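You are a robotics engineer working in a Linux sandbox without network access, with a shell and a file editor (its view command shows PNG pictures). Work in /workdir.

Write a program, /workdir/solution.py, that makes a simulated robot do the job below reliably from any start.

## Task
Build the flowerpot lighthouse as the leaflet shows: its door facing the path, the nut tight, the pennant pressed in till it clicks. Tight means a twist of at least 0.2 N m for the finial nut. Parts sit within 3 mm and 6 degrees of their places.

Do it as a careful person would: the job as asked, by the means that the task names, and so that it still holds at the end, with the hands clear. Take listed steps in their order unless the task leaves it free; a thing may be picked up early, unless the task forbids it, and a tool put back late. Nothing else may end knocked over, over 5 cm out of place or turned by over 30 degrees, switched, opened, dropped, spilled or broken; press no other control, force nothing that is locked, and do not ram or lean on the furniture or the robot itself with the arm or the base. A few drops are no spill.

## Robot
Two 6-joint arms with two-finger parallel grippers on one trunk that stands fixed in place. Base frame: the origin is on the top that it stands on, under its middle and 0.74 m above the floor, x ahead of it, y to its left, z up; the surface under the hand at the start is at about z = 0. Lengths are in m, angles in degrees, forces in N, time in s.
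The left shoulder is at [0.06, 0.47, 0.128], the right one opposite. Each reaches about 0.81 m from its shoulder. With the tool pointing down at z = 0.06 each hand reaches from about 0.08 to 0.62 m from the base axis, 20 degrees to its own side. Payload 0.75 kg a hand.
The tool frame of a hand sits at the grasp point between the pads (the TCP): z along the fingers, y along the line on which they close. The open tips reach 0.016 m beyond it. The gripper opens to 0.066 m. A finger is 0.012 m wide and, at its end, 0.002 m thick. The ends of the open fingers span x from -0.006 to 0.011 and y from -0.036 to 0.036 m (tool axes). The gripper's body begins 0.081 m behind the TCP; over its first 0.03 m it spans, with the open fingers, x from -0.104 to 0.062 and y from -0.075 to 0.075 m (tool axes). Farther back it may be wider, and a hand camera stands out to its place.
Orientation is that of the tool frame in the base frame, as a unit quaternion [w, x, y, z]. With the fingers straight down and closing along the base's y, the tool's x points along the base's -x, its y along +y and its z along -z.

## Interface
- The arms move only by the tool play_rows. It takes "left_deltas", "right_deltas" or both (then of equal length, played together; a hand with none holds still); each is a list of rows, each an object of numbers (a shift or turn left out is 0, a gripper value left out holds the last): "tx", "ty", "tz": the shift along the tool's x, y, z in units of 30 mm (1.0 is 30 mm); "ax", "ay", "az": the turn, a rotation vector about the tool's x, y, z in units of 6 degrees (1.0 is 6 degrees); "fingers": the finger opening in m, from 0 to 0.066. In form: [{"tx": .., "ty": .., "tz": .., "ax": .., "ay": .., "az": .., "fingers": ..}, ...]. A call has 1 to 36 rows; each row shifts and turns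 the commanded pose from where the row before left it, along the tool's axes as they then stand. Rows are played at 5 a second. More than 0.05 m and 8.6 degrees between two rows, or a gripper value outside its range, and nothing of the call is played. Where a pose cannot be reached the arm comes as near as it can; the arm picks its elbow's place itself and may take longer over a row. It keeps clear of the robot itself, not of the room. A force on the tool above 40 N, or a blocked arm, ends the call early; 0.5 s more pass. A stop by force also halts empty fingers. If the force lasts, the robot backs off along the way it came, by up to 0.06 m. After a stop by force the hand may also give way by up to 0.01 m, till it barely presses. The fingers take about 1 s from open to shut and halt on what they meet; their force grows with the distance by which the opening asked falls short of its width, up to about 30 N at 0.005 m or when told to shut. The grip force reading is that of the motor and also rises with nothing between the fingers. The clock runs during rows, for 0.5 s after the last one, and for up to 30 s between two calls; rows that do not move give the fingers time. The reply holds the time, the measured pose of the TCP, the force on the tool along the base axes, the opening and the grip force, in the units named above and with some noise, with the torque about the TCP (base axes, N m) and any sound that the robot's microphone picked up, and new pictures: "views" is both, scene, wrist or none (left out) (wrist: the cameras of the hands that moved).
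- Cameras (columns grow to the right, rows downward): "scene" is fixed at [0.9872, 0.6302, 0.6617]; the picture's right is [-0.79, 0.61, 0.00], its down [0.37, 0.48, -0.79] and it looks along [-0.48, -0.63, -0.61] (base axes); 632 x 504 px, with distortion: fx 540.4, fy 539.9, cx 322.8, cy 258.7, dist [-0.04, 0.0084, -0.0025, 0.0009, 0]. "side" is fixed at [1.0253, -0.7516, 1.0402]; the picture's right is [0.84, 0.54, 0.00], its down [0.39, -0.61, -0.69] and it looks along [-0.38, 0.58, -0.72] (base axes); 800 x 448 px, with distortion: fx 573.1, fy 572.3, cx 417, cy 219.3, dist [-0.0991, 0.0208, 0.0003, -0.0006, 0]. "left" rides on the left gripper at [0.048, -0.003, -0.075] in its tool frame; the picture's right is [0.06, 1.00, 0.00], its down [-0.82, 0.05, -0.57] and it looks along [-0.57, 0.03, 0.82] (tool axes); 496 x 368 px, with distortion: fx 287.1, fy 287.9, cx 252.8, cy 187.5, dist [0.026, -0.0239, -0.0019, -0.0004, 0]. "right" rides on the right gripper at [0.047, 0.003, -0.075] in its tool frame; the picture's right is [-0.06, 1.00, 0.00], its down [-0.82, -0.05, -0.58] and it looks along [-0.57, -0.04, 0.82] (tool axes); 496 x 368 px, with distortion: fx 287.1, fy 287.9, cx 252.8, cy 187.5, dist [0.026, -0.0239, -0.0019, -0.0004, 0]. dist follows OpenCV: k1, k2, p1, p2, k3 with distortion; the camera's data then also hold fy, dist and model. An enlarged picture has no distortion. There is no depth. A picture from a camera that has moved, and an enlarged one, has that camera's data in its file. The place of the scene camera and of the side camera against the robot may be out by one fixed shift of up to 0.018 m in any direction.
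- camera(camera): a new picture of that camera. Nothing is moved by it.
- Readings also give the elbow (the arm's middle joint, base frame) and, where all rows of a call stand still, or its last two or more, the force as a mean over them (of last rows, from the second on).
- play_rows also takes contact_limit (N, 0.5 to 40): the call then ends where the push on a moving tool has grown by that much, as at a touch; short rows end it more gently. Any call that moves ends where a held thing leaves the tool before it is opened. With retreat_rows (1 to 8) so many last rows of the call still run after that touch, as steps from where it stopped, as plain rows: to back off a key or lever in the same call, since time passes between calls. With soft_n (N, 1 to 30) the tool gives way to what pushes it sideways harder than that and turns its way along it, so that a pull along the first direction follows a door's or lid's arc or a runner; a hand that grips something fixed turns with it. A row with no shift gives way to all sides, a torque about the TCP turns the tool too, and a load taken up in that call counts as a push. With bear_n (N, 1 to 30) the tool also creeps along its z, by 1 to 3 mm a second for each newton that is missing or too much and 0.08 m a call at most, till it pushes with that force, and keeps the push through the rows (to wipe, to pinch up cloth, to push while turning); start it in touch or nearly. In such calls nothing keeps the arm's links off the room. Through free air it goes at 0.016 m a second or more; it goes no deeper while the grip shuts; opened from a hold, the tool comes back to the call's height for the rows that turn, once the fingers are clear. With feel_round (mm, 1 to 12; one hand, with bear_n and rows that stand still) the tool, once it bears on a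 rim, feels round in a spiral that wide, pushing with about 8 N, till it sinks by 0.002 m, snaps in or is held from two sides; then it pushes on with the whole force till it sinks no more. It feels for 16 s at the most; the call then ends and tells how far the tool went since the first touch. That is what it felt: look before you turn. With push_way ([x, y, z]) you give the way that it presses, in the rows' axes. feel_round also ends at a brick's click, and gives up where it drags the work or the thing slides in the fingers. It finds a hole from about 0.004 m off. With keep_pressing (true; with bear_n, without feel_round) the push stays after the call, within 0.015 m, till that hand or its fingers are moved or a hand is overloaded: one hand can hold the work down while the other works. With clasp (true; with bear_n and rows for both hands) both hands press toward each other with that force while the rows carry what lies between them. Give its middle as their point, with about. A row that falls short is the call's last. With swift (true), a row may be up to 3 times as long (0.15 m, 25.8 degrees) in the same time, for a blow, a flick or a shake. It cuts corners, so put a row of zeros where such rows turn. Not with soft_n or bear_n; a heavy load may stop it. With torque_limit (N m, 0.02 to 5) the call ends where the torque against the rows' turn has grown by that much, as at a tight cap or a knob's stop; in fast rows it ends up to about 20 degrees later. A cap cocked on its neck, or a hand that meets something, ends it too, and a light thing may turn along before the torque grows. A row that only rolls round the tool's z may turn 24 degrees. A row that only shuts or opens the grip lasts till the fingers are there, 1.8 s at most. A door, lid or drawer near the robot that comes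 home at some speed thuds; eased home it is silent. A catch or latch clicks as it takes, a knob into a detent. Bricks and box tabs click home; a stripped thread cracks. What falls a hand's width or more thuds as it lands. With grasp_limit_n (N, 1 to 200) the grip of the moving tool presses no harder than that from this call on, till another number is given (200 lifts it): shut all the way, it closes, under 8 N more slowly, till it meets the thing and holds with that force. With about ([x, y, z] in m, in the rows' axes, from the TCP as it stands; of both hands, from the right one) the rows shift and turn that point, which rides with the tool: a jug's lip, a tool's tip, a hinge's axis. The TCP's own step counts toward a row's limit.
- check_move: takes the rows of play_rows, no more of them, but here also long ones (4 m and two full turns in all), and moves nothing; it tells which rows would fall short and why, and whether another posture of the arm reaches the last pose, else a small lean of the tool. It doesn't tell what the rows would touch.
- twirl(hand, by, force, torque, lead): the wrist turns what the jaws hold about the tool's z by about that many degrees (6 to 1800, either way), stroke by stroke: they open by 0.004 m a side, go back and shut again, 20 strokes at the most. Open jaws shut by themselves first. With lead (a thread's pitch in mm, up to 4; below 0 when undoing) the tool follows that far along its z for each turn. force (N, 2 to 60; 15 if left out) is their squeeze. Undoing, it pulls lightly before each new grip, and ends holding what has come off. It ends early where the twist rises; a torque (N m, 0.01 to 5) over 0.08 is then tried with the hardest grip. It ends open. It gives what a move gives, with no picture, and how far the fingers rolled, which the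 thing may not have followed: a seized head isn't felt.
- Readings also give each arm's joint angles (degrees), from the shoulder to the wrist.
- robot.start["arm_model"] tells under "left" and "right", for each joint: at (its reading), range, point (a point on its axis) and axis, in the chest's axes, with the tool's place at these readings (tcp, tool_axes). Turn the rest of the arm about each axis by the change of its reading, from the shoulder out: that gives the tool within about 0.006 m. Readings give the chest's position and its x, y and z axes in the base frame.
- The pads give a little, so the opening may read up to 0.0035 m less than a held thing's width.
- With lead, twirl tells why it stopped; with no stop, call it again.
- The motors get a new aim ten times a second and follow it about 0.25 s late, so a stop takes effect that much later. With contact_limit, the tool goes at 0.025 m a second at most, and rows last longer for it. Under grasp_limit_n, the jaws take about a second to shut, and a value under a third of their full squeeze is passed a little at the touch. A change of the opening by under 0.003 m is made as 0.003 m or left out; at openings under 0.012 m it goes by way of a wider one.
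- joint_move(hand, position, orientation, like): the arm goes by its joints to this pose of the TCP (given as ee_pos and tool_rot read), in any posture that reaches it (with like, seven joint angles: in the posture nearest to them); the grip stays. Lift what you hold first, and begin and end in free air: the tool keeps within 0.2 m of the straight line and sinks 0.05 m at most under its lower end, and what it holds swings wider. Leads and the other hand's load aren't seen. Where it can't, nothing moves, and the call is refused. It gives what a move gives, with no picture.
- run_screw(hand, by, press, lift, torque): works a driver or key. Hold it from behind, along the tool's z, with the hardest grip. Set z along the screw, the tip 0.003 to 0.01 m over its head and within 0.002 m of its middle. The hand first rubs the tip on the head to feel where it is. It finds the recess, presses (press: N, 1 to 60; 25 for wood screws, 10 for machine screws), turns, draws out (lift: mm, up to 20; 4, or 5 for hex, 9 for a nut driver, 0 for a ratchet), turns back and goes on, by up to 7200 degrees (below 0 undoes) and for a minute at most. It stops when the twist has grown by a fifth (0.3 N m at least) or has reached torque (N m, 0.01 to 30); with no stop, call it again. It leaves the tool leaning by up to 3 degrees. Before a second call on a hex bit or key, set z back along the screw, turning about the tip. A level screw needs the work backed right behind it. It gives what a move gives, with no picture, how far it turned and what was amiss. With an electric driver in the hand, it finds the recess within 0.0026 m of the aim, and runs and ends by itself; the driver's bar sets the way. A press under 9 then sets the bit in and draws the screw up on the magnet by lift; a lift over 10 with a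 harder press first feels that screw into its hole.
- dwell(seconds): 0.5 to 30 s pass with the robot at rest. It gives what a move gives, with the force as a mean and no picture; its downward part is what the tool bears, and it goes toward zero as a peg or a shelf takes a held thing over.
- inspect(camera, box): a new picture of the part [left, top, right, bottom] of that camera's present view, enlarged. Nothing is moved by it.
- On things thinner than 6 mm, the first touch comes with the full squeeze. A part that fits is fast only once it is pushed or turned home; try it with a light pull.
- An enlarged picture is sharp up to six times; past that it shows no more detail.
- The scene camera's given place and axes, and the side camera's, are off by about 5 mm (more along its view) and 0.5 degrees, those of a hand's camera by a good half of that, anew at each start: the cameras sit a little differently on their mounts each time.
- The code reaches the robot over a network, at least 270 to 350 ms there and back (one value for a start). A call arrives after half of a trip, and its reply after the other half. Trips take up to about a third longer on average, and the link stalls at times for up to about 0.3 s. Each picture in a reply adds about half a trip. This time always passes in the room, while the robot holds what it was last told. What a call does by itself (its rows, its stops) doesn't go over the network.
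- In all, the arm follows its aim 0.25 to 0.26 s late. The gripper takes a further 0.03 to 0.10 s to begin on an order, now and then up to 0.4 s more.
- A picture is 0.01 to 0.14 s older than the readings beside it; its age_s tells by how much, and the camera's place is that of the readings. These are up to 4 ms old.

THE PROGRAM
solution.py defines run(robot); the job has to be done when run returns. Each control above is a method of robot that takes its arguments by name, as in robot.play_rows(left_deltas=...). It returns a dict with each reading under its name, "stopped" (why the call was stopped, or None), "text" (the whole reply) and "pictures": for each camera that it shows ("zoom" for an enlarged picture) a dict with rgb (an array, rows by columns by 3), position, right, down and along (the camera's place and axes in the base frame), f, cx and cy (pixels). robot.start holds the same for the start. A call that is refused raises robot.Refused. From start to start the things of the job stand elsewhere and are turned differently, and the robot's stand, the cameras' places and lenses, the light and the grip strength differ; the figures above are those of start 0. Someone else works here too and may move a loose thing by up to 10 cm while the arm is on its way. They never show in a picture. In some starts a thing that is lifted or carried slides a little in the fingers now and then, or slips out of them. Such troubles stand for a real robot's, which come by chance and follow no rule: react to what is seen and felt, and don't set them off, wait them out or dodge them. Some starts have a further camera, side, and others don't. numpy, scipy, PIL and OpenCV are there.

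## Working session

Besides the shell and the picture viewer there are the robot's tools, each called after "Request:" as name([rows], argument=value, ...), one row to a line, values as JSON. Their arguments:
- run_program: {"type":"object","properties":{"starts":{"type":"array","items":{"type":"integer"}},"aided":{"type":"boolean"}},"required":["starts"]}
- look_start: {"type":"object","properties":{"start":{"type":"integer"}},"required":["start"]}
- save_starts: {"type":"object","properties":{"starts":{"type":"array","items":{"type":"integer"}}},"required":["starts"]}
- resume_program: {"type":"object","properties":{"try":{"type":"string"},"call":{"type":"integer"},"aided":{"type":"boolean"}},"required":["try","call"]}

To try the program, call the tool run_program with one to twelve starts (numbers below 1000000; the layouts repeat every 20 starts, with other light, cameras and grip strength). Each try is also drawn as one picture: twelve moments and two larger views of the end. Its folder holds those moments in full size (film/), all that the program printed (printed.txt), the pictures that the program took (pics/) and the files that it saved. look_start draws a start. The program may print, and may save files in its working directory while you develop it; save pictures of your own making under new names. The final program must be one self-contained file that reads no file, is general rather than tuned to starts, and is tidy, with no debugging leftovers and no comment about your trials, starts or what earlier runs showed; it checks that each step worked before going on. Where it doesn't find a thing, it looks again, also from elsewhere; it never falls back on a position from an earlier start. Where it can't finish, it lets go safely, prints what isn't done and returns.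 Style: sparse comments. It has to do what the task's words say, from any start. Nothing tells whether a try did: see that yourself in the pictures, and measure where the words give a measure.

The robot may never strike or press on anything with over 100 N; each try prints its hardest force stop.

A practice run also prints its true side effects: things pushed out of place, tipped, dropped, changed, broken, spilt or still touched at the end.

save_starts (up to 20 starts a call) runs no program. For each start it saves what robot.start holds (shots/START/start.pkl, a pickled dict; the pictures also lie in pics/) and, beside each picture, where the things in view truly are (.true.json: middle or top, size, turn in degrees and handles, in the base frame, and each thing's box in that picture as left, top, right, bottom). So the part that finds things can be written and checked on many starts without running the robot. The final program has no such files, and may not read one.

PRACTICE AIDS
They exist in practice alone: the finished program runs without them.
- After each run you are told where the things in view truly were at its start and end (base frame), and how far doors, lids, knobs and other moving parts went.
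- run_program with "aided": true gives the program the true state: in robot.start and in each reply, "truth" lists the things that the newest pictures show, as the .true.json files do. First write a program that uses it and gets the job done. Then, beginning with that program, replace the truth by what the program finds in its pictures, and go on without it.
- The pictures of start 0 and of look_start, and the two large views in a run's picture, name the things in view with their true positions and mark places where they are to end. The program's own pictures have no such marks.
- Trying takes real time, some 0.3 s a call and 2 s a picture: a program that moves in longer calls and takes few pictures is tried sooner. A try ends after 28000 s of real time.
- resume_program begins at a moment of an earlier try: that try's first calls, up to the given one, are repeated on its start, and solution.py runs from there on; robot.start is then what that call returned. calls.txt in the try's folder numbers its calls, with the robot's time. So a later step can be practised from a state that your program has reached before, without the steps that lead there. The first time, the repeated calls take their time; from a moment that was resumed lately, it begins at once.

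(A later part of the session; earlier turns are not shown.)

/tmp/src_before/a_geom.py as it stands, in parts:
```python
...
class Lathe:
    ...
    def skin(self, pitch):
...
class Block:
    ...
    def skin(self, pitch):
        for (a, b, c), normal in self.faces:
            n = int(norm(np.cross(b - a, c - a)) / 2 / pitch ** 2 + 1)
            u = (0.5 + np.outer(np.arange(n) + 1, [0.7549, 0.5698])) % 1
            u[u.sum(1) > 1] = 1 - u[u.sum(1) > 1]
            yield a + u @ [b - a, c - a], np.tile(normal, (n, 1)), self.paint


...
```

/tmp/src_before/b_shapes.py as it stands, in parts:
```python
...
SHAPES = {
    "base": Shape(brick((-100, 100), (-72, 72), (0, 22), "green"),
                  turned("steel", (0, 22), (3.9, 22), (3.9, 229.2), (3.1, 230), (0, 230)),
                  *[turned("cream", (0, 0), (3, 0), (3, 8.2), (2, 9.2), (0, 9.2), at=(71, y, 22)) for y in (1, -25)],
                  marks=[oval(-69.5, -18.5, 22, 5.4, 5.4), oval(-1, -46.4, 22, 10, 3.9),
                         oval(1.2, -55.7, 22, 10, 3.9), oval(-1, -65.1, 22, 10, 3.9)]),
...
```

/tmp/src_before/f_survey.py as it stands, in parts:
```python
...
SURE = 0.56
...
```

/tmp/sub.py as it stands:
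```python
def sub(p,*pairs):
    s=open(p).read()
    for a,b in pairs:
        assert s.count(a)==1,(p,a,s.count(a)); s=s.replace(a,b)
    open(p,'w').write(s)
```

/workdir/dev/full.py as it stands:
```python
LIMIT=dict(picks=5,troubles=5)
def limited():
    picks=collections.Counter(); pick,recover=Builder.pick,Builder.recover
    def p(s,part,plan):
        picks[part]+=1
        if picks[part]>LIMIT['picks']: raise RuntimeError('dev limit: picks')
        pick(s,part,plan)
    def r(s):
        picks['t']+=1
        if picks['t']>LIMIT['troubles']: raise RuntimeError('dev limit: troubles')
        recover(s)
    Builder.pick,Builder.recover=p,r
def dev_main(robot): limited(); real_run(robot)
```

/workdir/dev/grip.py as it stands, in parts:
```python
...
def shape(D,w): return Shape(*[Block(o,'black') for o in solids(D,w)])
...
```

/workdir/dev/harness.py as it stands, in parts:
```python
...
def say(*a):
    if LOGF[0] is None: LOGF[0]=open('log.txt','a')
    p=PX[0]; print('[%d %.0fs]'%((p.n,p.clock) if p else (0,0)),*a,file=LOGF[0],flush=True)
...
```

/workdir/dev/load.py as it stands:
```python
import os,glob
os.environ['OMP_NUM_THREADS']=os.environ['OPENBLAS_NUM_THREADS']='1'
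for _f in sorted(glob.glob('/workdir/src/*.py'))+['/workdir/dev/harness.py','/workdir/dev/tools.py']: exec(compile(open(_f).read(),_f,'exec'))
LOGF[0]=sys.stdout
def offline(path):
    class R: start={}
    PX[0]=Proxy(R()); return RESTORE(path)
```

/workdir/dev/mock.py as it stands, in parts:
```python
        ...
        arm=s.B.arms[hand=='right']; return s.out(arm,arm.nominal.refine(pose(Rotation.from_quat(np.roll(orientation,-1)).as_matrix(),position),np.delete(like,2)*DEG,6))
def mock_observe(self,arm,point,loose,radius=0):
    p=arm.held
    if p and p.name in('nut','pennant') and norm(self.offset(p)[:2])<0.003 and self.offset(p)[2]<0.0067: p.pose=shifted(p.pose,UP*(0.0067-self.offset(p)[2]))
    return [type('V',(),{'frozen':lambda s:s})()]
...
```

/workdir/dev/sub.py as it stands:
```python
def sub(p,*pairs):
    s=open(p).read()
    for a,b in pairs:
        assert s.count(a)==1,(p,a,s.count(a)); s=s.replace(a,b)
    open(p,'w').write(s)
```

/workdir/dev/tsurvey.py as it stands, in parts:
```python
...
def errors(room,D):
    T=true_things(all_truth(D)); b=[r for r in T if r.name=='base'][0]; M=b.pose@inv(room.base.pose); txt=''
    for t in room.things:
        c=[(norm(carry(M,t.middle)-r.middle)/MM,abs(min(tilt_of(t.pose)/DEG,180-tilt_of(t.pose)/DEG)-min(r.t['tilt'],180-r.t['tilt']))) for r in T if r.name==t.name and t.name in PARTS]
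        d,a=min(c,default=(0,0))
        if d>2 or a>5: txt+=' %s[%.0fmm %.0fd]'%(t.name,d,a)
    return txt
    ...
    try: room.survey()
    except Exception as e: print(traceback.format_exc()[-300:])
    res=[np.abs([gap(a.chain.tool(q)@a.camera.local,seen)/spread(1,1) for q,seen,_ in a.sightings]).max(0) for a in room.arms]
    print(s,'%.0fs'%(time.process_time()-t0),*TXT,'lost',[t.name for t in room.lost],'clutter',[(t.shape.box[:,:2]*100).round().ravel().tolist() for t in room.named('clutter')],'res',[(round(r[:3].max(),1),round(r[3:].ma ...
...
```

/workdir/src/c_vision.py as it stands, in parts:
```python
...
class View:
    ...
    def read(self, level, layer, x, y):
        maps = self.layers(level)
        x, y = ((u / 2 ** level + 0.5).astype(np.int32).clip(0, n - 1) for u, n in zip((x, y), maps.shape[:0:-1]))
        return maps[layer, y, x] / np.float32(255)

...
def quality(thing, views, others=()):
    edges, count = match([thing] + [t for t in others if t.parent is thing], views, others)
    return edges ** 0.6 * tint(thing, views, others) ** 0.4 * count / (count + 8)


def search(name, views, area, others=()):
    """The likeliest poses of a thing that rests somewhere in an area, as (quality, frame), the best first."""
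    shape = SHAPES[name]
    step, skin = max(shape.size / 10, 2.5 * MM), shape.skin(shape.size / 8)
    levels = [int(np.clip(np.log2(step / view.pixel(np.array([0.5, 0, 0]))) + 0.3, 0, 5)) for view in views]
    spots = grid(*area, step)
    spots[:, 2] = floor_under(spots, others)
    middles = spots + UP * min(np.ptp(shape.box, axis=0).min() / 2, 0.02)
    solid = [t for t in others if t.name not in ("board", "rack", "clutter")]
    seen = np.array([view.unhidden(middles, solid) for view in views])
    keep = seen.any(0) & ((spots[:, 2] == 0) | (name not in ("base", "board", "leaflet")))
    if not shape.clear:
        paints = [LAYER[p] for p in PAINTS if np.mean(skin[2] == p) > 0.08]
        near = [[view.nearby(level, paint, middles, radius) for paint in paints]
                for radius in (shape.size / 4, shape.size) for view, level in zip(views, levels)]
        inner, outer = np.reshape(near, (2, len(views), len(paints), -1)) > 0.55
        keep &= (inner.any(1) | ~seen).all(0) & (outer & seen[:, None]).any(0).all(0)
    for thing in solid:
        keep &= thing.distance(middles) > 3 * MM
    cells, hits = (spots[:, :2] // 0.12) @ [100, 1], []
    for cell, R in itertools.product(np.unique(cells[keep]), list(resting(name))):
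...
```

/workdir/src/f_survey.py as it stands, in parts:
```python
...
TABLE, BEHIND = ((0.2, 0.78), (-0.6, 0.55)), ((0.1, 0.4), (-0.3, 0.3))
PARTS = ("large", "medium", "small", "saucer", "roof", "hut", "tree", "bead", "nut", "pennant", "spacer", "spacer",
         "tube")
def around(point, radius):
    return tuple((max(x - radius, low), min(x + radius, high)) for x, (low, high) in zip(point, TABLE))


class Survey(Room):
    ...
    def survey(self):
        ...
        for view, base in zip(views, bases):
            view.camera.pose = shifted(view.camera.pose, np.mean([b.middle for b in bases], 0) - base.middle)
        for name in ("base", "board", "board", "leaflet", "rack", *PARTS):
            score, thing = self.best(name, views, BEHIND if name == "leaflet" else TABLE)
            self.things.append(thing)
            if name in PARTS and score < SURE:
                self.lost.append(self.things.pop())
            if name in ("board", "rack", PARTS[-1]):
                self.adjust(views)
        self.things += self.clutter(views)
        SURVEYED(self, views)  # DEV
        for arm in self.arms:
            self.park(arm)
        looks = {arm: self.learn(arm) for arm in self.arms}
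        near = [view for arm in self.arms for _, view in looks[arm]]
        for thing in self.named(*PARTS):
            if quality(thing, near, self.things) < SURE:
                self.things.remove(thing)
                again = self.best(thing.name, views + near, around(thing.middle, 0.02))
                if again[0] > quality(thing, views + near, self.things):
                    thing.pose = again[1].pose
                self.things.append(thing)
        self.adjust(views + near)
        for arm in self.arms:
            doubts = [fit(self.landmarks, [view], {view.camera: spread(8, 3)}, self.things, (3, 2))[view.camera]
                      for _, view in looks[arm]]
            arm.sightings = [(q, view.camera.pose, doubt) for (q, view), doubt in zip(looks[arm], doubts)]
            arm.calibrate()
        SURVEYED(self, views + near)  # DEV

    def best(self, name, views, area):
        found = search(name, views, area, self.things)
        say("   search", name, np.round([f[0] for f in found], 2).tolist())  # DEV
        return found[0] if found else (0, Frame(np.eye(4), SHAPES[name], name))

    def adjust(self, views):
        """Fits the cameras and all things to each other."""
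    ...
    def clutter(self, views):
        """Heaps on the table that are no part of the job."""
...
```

View /tmp/m.png

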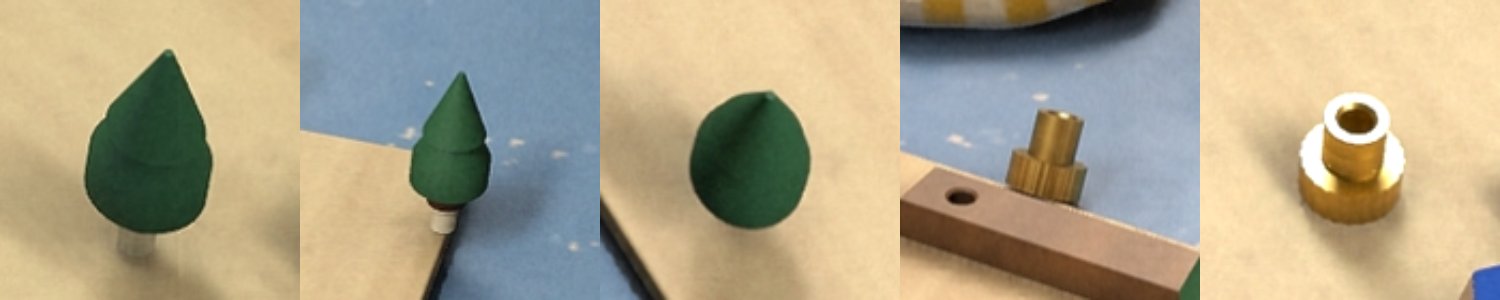

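```bash
cd /workdir && cat > /tmp/t.py <<'EOF'
exec(open('/workdir/dev/load.py').read())
for n,s in SHAPES.items():
    p=s.skin(s.size/8)[2]; print(n,round(s.size*1000),{str(k):round(float(np.mean(p==k)),2) for k in set(p)})
EOF
python3 /tmp/t.py
```

```text
base 169 {'steel': 0.2, 'cream': 0.08, 'green': 0.72}
large 65 {'clay': 0.54, 'black': 0.16, 'white': 0.3}
medium 56 {'clay': 0.56, 'red': 0.44}
small 48 {'clay': 0.55, 'white': 0.45}
spacer 23 {'cream': 1.0}
saucer 42 {'black': 1.0}
bead 20 {'yellow': 1.0}
tube 32 {'glass': 0.79, 'brass': 0.21}
roof 36 {'red': 1.0}
tree 36 {'cream': 0.1, 'pine': 0.81, 'brown': 0.09}
nut 22 {'brass': 1.0}
pennant 31 {'blue': 0.19, 'brass': 0.81}
hut 35 {'blue': 0.3, 'birch': 0.7}
board 184 {'wood': 1.0}
leaflet 265 {'white': 1.0}
rack 64 {'brown': 1.0}
```

```bash
cd /workdir && cat > /tmp/p.py <<'EOF'
exec(open('/workdir/dev/sub.py').read())
sub('src/c_vision.py',
('''np.mean(skin[2] == p) > 0.08]''','''np.mean(skin[2] == p) > 0.14]'''),
('''    solid = [t for t in others if t.name not in ("board", "rack", "clutter")]
''','''    misleads = len(views) == 1 and shape.size < 0.035  # from one side, a pattern can pass for a small part
    solid = [t for t in others if t.name not in ("board", "rack") and (t.name != "clutter" or misleads)]
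'''))
sub('src/f_survey.py',
('''                self.adjust(views)
        self.things += self.clutter(views)
''','''                self.adjust(views)
            if name in ("hut", PARTS[-1]):
                self.things = [t for t in self.things if t.name != "clutter"] + self.clutter(views)
'''))
sub('dev/tsurvey.py',
('''for q,seen,_ in a.sightings]).max(0)''','''for q,seen,_ in a.sightings] or [[0]*6]).max(0)'''),
('''if d>2 or a>5''','''if d>(6 if '-1' in sys.argv else 2) or a>5'''),
('''print(traceback.format_exc()[-300:])''','''TXT.append(repr(e))'''))
EOF
python3 /tmp/p.py; (python3 dev/tsurvey.py -1 0 1 2 3 4 5 6 7 8 9 > /tmp/a.txt 2>&1 & python3 dev/tsurvey.py -1 11 13 18 19 > /tmp/b.txt 2>&1; wait); cat /tmp/a.txt /tmp/b.txt | sed 's/f0\.[0-9]* //g; s/\.0\([],]\)/\1/g' | cut -c1-300
```

```text
Still running in the background as job /tmp/bash_jobs.1000/8fc9752c063b (pid 11303).
```

```bash
cat /tmp/bash_jobs.1000/8fc9752c063b/stdout
```

```text
0 53s  pennant[6mm 1d] | l0.58 l0.62 l0.66 l0.62 l0.56 l0.63 l0.58 l0.60  | lost [] clutter [] res [(2, 0.65), (1, 0.19)]
1 49s  | l0.48 l0.56 l0.49 l0.52 l0.57 l0.60 l0.58 l0.63  | lost [] clutter [[25, 47, 40, 63]] res [(1.2, 0.19), (0.7, 0.19)]
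2 55s  saucer[11mm 1d] tree[12mm 0d] | l0.52 l0.52 l0.49 l0.64 l0.62 l0.67 l0.60 l0.67  | lost [] clutter [[29, 17, 34, 22], [30, 46, 45, 64]] res [(0.7, 0.38), (0.3, 0.14)]
3 56s  tube[4mm 57d] | l0.59 l0.62 l0.66 l0.60 l0.59 l0.61 l0.62 l0.63  | lost [] clutter [[25, 38, 41, 52], [51, 60, 62, 69]] res [(1.7, 0.24), (1, 0.15)]
4 72s  saucer[9mm 0d] spacer[13mm 0d] | l0.54 l0.53 l0.57 l0.60 l0.57 l0.63 l0.59 l0.55  spacer[3mm 12d] | lost [] clutter [[26, 40, 33, 46]] res [(1.3, 0.29), (0.7, 0.18)]
5 72s  saucer[12mm 1d] bead[11mm 0d] nut[10mm 1d] | l0.54 l0.48 l0.52 l0.58 l0.57 l0.59 l0.64 l0.61  | lost [] clutter [[31, 50, 39, 59]] res [(0.6, 0.16), (1.2, 0.15)]
6 80s  small[8mm 0d] | l0.60 l0.65 l0.64 l0.70 l0.59 l0.58 l0.49 l0.46  | lost [] clutter [[22, 10, 29, 16], [31, 51, 37, 56]] res [(1.2, 0.36), (1.1, 0.19)]
7 80s  | l0.50 l0.55 l0.52 l0.54 l0.66 l0.70 l0.67 l0.64  | lost [] clutter [[20, 5, 27, 14], [23, 34, 40, 55], [25, -4, 29, 0], [48, 59, 60, 69]] res [(0.7, 0.09), (1.2, 0.27)]
8 82s  medium[15mm 1d] saucer[726mm 70d] spacer[2mm 10d] tube[11mm 0d] | l0.50 l0.47 l0.51 l0.50 l0.57 l0.54 l0.44 l0.47 l0.57  saucer[730mm 70d] | lost [] clutter [] res [(0.9, 0.16), (0.7, 0.26)]
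9 67s  | l0.59 l0.56 l0.60 l0.54 l0.60 l0.62 l0.65 l0.62  | lost [] clutter [[20, 2, 26, 8]] res [(0.7, 0.17), (0.8, 0.12)]
11 54s  small[10mm 1d] roof[10mm 1d] nut[558mm 44d] tube[1mm 70d] | l0.60 l0.57 l0.57 l0.56 l0.62 l0.61 l0.52 l0.57  nut[550mm 44d] | lost [] clutter [[24, 35, 40, 54], [49, 60, 59, 69]] res [(0.9, 0.09), (1.1, 0.16)]
13 52s  hut[6mm 0d] nut[223mm 70d] | l0.56 l0.53 l0.53 l0.47 l0.59 l0.60 l0.59 l0.54  nut[223mm 70d] | lost [] clutter [[25, 38, 32, 44]] res [(1.2, 0.23), (0.8, 0.14)]
18 47s  nut[12mm 10d] | l0.51 l0.53 l0.60 l0.57 l0.60 l0.63 l0.60 l0.60  | lost [] clutter [[23, 44, 40, 65]] res [(1.7, 0.17), (0.6, 0.17)]
19 47s  | l0.61 l0.59 l0.63 l0.63 l0.60 l0.61 l0.63 l0.64  | lost [] clutter [] res [(1.1, 0.26), (0.4, 0.3)]
```

```bash
cd /workdir && cat > /tmp/p.py <<'EOF'
exec(open('/workdir/dev/sub.py').read())
sub('src/f_survey.py',
('''                again = self.best(thing.name, views + near, around(thing.middle, 0.02))
                if again[0] > quality(thing, views + near, self.things):
                    thing.pose = again[1].pose
''','''                area = around(thing.middle, 0.02) if len(views) > 1 else TABLE
                rivals = [thing] + [found for _, found in search(thing.name, views + near, area, self.things)]
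                thing.pose = max(rivals, key=lambda t: quality(t, views + near, self.things)
                                 + 0.2 * (quality(t, near, self.things) > SURE)).pose
'''))
EOF
python3 /tmp/p.py; (python3 dev/tsurvey.py -1 8 11 13 18 > /tmp/a.txt 2>&1 & python3 dev/tsurvey.py 3 8 11 12 18 > /tmp/b.txt 2>&1; wait); cat /tmp/a.txt /tmp/b.txt | sed 's/[lf]0\.[0-9]* //g; s/\.0\([],]\)/\1/g' | cut -c1-300
```

```text
Still running in the background as job /tmp/bash_jobs.1000/34be45c3dbb4 (pid 11476).
```

```bash
cat /tmp/bash_jobs.1000/34be45c3dbb4/stdout
```

```text
8 118s  |  | lost [] clutter [] res [(0.7, 0.14), (0.7, 0.17)]
11 142s  roof[17mm 0d] nut[710mm 44d] tube[2mm 70d] |  | lost [] clutter [[24, 35, 40, 54], [49, 60, 59, 69]] res [(0.7, 0.09), (1, 0.15)]
13 199s  nut[256mm 70d] |  bead[312mm 24d] nut[708mm 68d] | lost [] clutter [[25, 38, 32, 44]] res [(1.2, 0.22), (0.9, 0.14)]
18 140s  nut[11mm 10d] |  | lost [] clutter [[23, 44, 40, 65]] res [(1.6, 0.2), (0.8, 0.18)]
3 117s  small[2mm 0d] saucer[3mm 0d] roof[2mm 0d] nut[2mm 0d] pennant[3mm 1d] spacer[2mm 1d] tube[3mm 0d] |  small[2mm 0d] saucer[3mm 0d] roof[2mm 0d] tree[2mm 0d] nut[2mm 0d] pennant[3mm 1d] tube[3mm 0d] spacer[2mm 1d] | lost [] clutter [[26, 40, 40, 52], [50, 63, 60, 69]] res [(1.2, 0.23), (1, 0.1
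8 133s  |  | lost [] clutter [[26, 41, 32, 51], [51, 61, 60, 69]] res [(0.6, 0.11), (0.6, 0.18)]
11 126s  roof[2mm 0d] nut[2mm 2d] pennant[3mm 4d] tube[1mm 70d] |  pennant[2mm 7d] | lost [] clutter [[23, 35, 39, 53]] res [(0.6, 0.09), (1.1, 0.16)]
12 107s  medium[3mm 0d] small[2mm 0d] saucer[2mm 0d] roof[3mm 0d] hut[3mm 0d] tree[4mm 0d] bead[4mm 0d] nut[3mm 0d] pennant[4mm 2d] tube[3mm 0d] |  medium[3mm 0d] saucer[2mm 0d] roof[3mm 0d] hut[3mm 0d] tree[4mm 0d] nut[3mm 0d] pennant[4mm 1d] tube[3mm 0d] bead[4mm 0d] | lost [] clutter [[31, 40, 36
18 107s  large[2mm 0d] medium[3mm 0d] small[3mm 0d] saucer[3mm 0d] roof[3mm 0d] tree[3mm 0d] bead[2mm 0d] pennant[3mm 0d] spacer[2mm 0d] spacer[3mm 1d] tube[3mm 1d] |  large[2mm 0d] medium[3mm 0d] small[3mm 0d] saucer[3mm 0d] tree[3mm 0d] pennant[4mm 0d] spacer[4mm 1d] tube[4mm 1d] bead[3mm 0d] spac
```

```bash
cd /workdir && cat > /tmp/p.py <<'EOF'
exec(open('/workdir/dev/sub.py').read())
sub('src/f_survey.py',
('''                self.things.remove(thing)
                area = around(thing.middle, 0.02) if len(views) > 1 else TABLE
                rivals = [thing] + [found for _, found in search(thing.name, views + near, area, self.things)]
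                thing.pose = max(rivals, key=lambda t: quality(t, views + near, self.things)
                                 + 0.2 * (quality(t, near, self.things) > SURE)).pose
                self.things.append(thing)
''','''                self.reconsider(thing, views, near)
'''),
('''    def best(self, name, views, area):''','''    def reconsider(self, thing, views, near):
        """Searches again for a thing that the hands' near views do not bear out; with one fixed view, everywhere."""
        self.things.remove(thing)
        rivals = [thing] + [t for _, t in search(thing.name, views + near, around(thing.middle, 0.02), self.things)]
        if len(views) == 1 and quality(rivals[1:][0] if rivals[1:] else thing, near, self.things) < SURE:
            rivals = [t for _, t in search(thing.name, views + near, TABLE, self.things)
                      if min(quality(t, seen, self.things) for seen in (views, near)) > SURE - 0.04] or rivals
        say("   again", thing.name, [(np.round(t.middle, 2).tolist(), round(quality(t, views, self.things), 2), round(quality(t, near, self.things), 2)) for t in [thing] + rivals[:2]])  # DEV
        thing.pose = max(rivals, key=lambda t: quality(t, views + near, self.things)).pose
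        self.things.append(thing)

    def best(self, name, views, area):'''))
EOF
python3 /tmp/p.py; (timeout 560 python3 dev/tsurvey.py -v -1 13 8 > /tmp/a.txt 2>&1 & timeout 560 python3 dev/tsurvey.py -v -1 11 15 > /tmp/b.txt 2>&1; wait); cat /tmp/a.txt /tmp/b.txt | grep "again\|res \[" | sed 's/[lf]0\.[0-9]* //g; s/\.0\([],]\)/\1/g' | cut -c1-250
```

```text
[0 0s]    again hut [([0.56, 0.28, 0.02], 0.84, 0.51), ([0.56, 0.28, 0.02], 0.84, 0.51), ([0.56, 0.29, 0.03], 0.82, 0.61)]
[0 0s]    again bead [([0.26, 0.12, 0.01], 0.75, 0.46), ([0.26, 0.12, 0.01], 0.75, 0.46), ([0.26, 0.12, 0.01], 0.75, 0.51)]
[0 0s]    again nut [([0.73, 0.34, 0.02], 0.64, 0.14), ([0.56, 0.2, 0.02], 0.58, 0.61), ([0.56, 0.2, 0.02], 0.57, 0.61)]
[0 0s]    again pennant [([0.62, 0.27, 0.02], 0.73, 0.41), ([0.62, 0.26, 0.01], 0.71, 0.52), ([0.61, 0.26, 0.01], 0.7, 0.53)]
[0 0s]    again spacer [([0.54, -0.48, 0.03], 0.64, 0.0), ([0.54, -0.48, 0.03], 0.64, 0.0), ([0.54, -0.48, 0.03], 0.64, 0.0)]
[0 0s]    again tube [([0.64, 0.11, 0.02], 0.68, 0.56), ([0.64, 0.11, 0.02], 0.68, 0.56), ([0.64, 0.11, 0.02], 0.69, 0.57)]
13 218s  hut[7mm 0d] nut[223mm 70d] pennant[7mm 1d] |  | lost [] clutter [[25, 38, 32, 44]] res [(1.3, 0.22), (0.9, 0.14)]
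[0 0s]    again medium [([0.46, -0.51, 0.02], 0.83, 0.29), ([0.46, -0.51, 0.02], 0.83, 0.29), ([0.47, -0.49, 0.03], 0.84, 0.46)]
[0 0s]    again saucer [([0.78, -0.33, 0.03], 0.72, 0.2), ([0.36, 0.27, 0.01], 0.82, 0.58), ([0.36, 0.27, 0.01], 0.8, 0.59)]
[0 0s]    again tube [([0.57, 0.06, 0.02], 0.73, 0.38), ([0.57, 0.06, 0.02], 0.73, 0.38), ([0.57, 0.06, 0.02], 0.76, 0.57)]
8 116s  medium[19mm 1d] saucer[728mm 70d] tube[11mm 0d] |  | lost [] clutter [] res [(0.5, 0.15), (0.7, 0.27)]
[0 0s]    again small [([0.62, -0.33, 0.04], 0.8, 0.45), ([0.62, -0.33, 0.04], 0.8, 0.45), ([0.61, -0.33, 0.03], 0.8, 0.76)]
[0 0s]    again roof [([0.58, 0.29, 0.01], 0.58, 0.43), ([0.58, 0.29, 0.01], 0.58, 0.43), ([0.58, 0.28, 0.02], 0.83, 0.82)]
[0 0s]    again nut [([0.72, -0.18, 0.01], 0.71, 0.2), ([0.43, 0.3, 0.02], 0.64, 0.68)]
[0 0s]    again spacer [([0.6, -0.48, 0.03], 0.61, 0.5), ([0.6, -0.48, 0.03], 0.61, 0.5), ([0.6, -0.48, 0.03], 0.61, 0.51)]
[0 0s]    again tube [([0.42, 0.04, 0.02], 0.67, 0.44), ([0.42, 0.04, 0.02], 0.67, 0.44), ([0.42, 0.03, 0.02], 0.65, 0.62)]
11 127s  small[10mm 1d] roof[10mm 1d] nut[558mm 44d] tube[1mm 70d] |  | lost [] clutter [[24, 35, 40, 54], [49, 60, 59, 69]] res [(0.7, 0.09), (1.1, 0.16)]
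[0 0s]    again bead [([0.35, 0.27, 0.01], 0.7, 0.24), ([0.35, 0.27, 0.01], 0.7, 0.24), ([0.36, 0.27, 0.02], 0.69, 0.59)]
[0 0s]    again spacer [([0.58, -0.38, 0.03], 0.67, 0.53), ([0.58, -0.38, 0.03], 0.67, 0.53), ([0.58, -0.38, 0.03], 0.67, 0.54)]
15 94s  medium[6mm 0d] bead[11mm 0d] |  | lost [] clutter [[29, 40, 36, 45]] res [(1.1, 0.39), (1.3, 0.2)]
```

```bash
cd /workdir && cat > /tmp/p.py <<'EOF'
exec(open('/workdir/dev/sub.py').read())
sub('src/f_survey.py',
('''quality(rivals[1:][0] if rivals[1:] else thing, near, self.things) < SURE''','''all(quality(t, near, self.things) < SURE for t in rivals)'''))
EOF
python3 /tmp/p.py; ./build.sh dev/full.py; sed -i 's/^def mock_observe(self,arm,point,loose,radius=0):/def mock_observe(self,arm,point,loose,radius=0):/; s/if p and p.name in(.nut.,.pennant.) and/if p and p.name=="nut" and/' dev/mock.py; timeout 500 python3 dev/mock.py 900020 2>&1 | tail -5; grep -i "trouble\|wriggle" /tmp/mock/log900020.txt | cut -c1-200 | head
```

```text
2428 solution.py
             ~~~~~~^^^
  File "<string>", line 4, in layout
FileNotFoundError: [Errno 2] No such file or directory: '/workdir/ref/found900020.pkl'

900020 left [] clock 0 calls 0 cpu 0
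```

```bash
cd /workdir && ls shots | head -5; timeout 500 python3 dev/mock.py 7 2>&1 | tail -5; grep -i "trouble\|wriggle" /tmp/mock/log7.txt | cut -c1-200 | head
```

```text
0
1
10
104
10419
    points, normals = view.outline(thing, others)
                      ^^^^^^^^^^^^
AttributeError: 'V' object has no attribute 'outline'

7 left ['pennant'] clock 849 calls 278 cpu 34
[266 824s]    wriggle 0.0 [-0.01 -0.01  0.99] [-0. -0. -0.]
```

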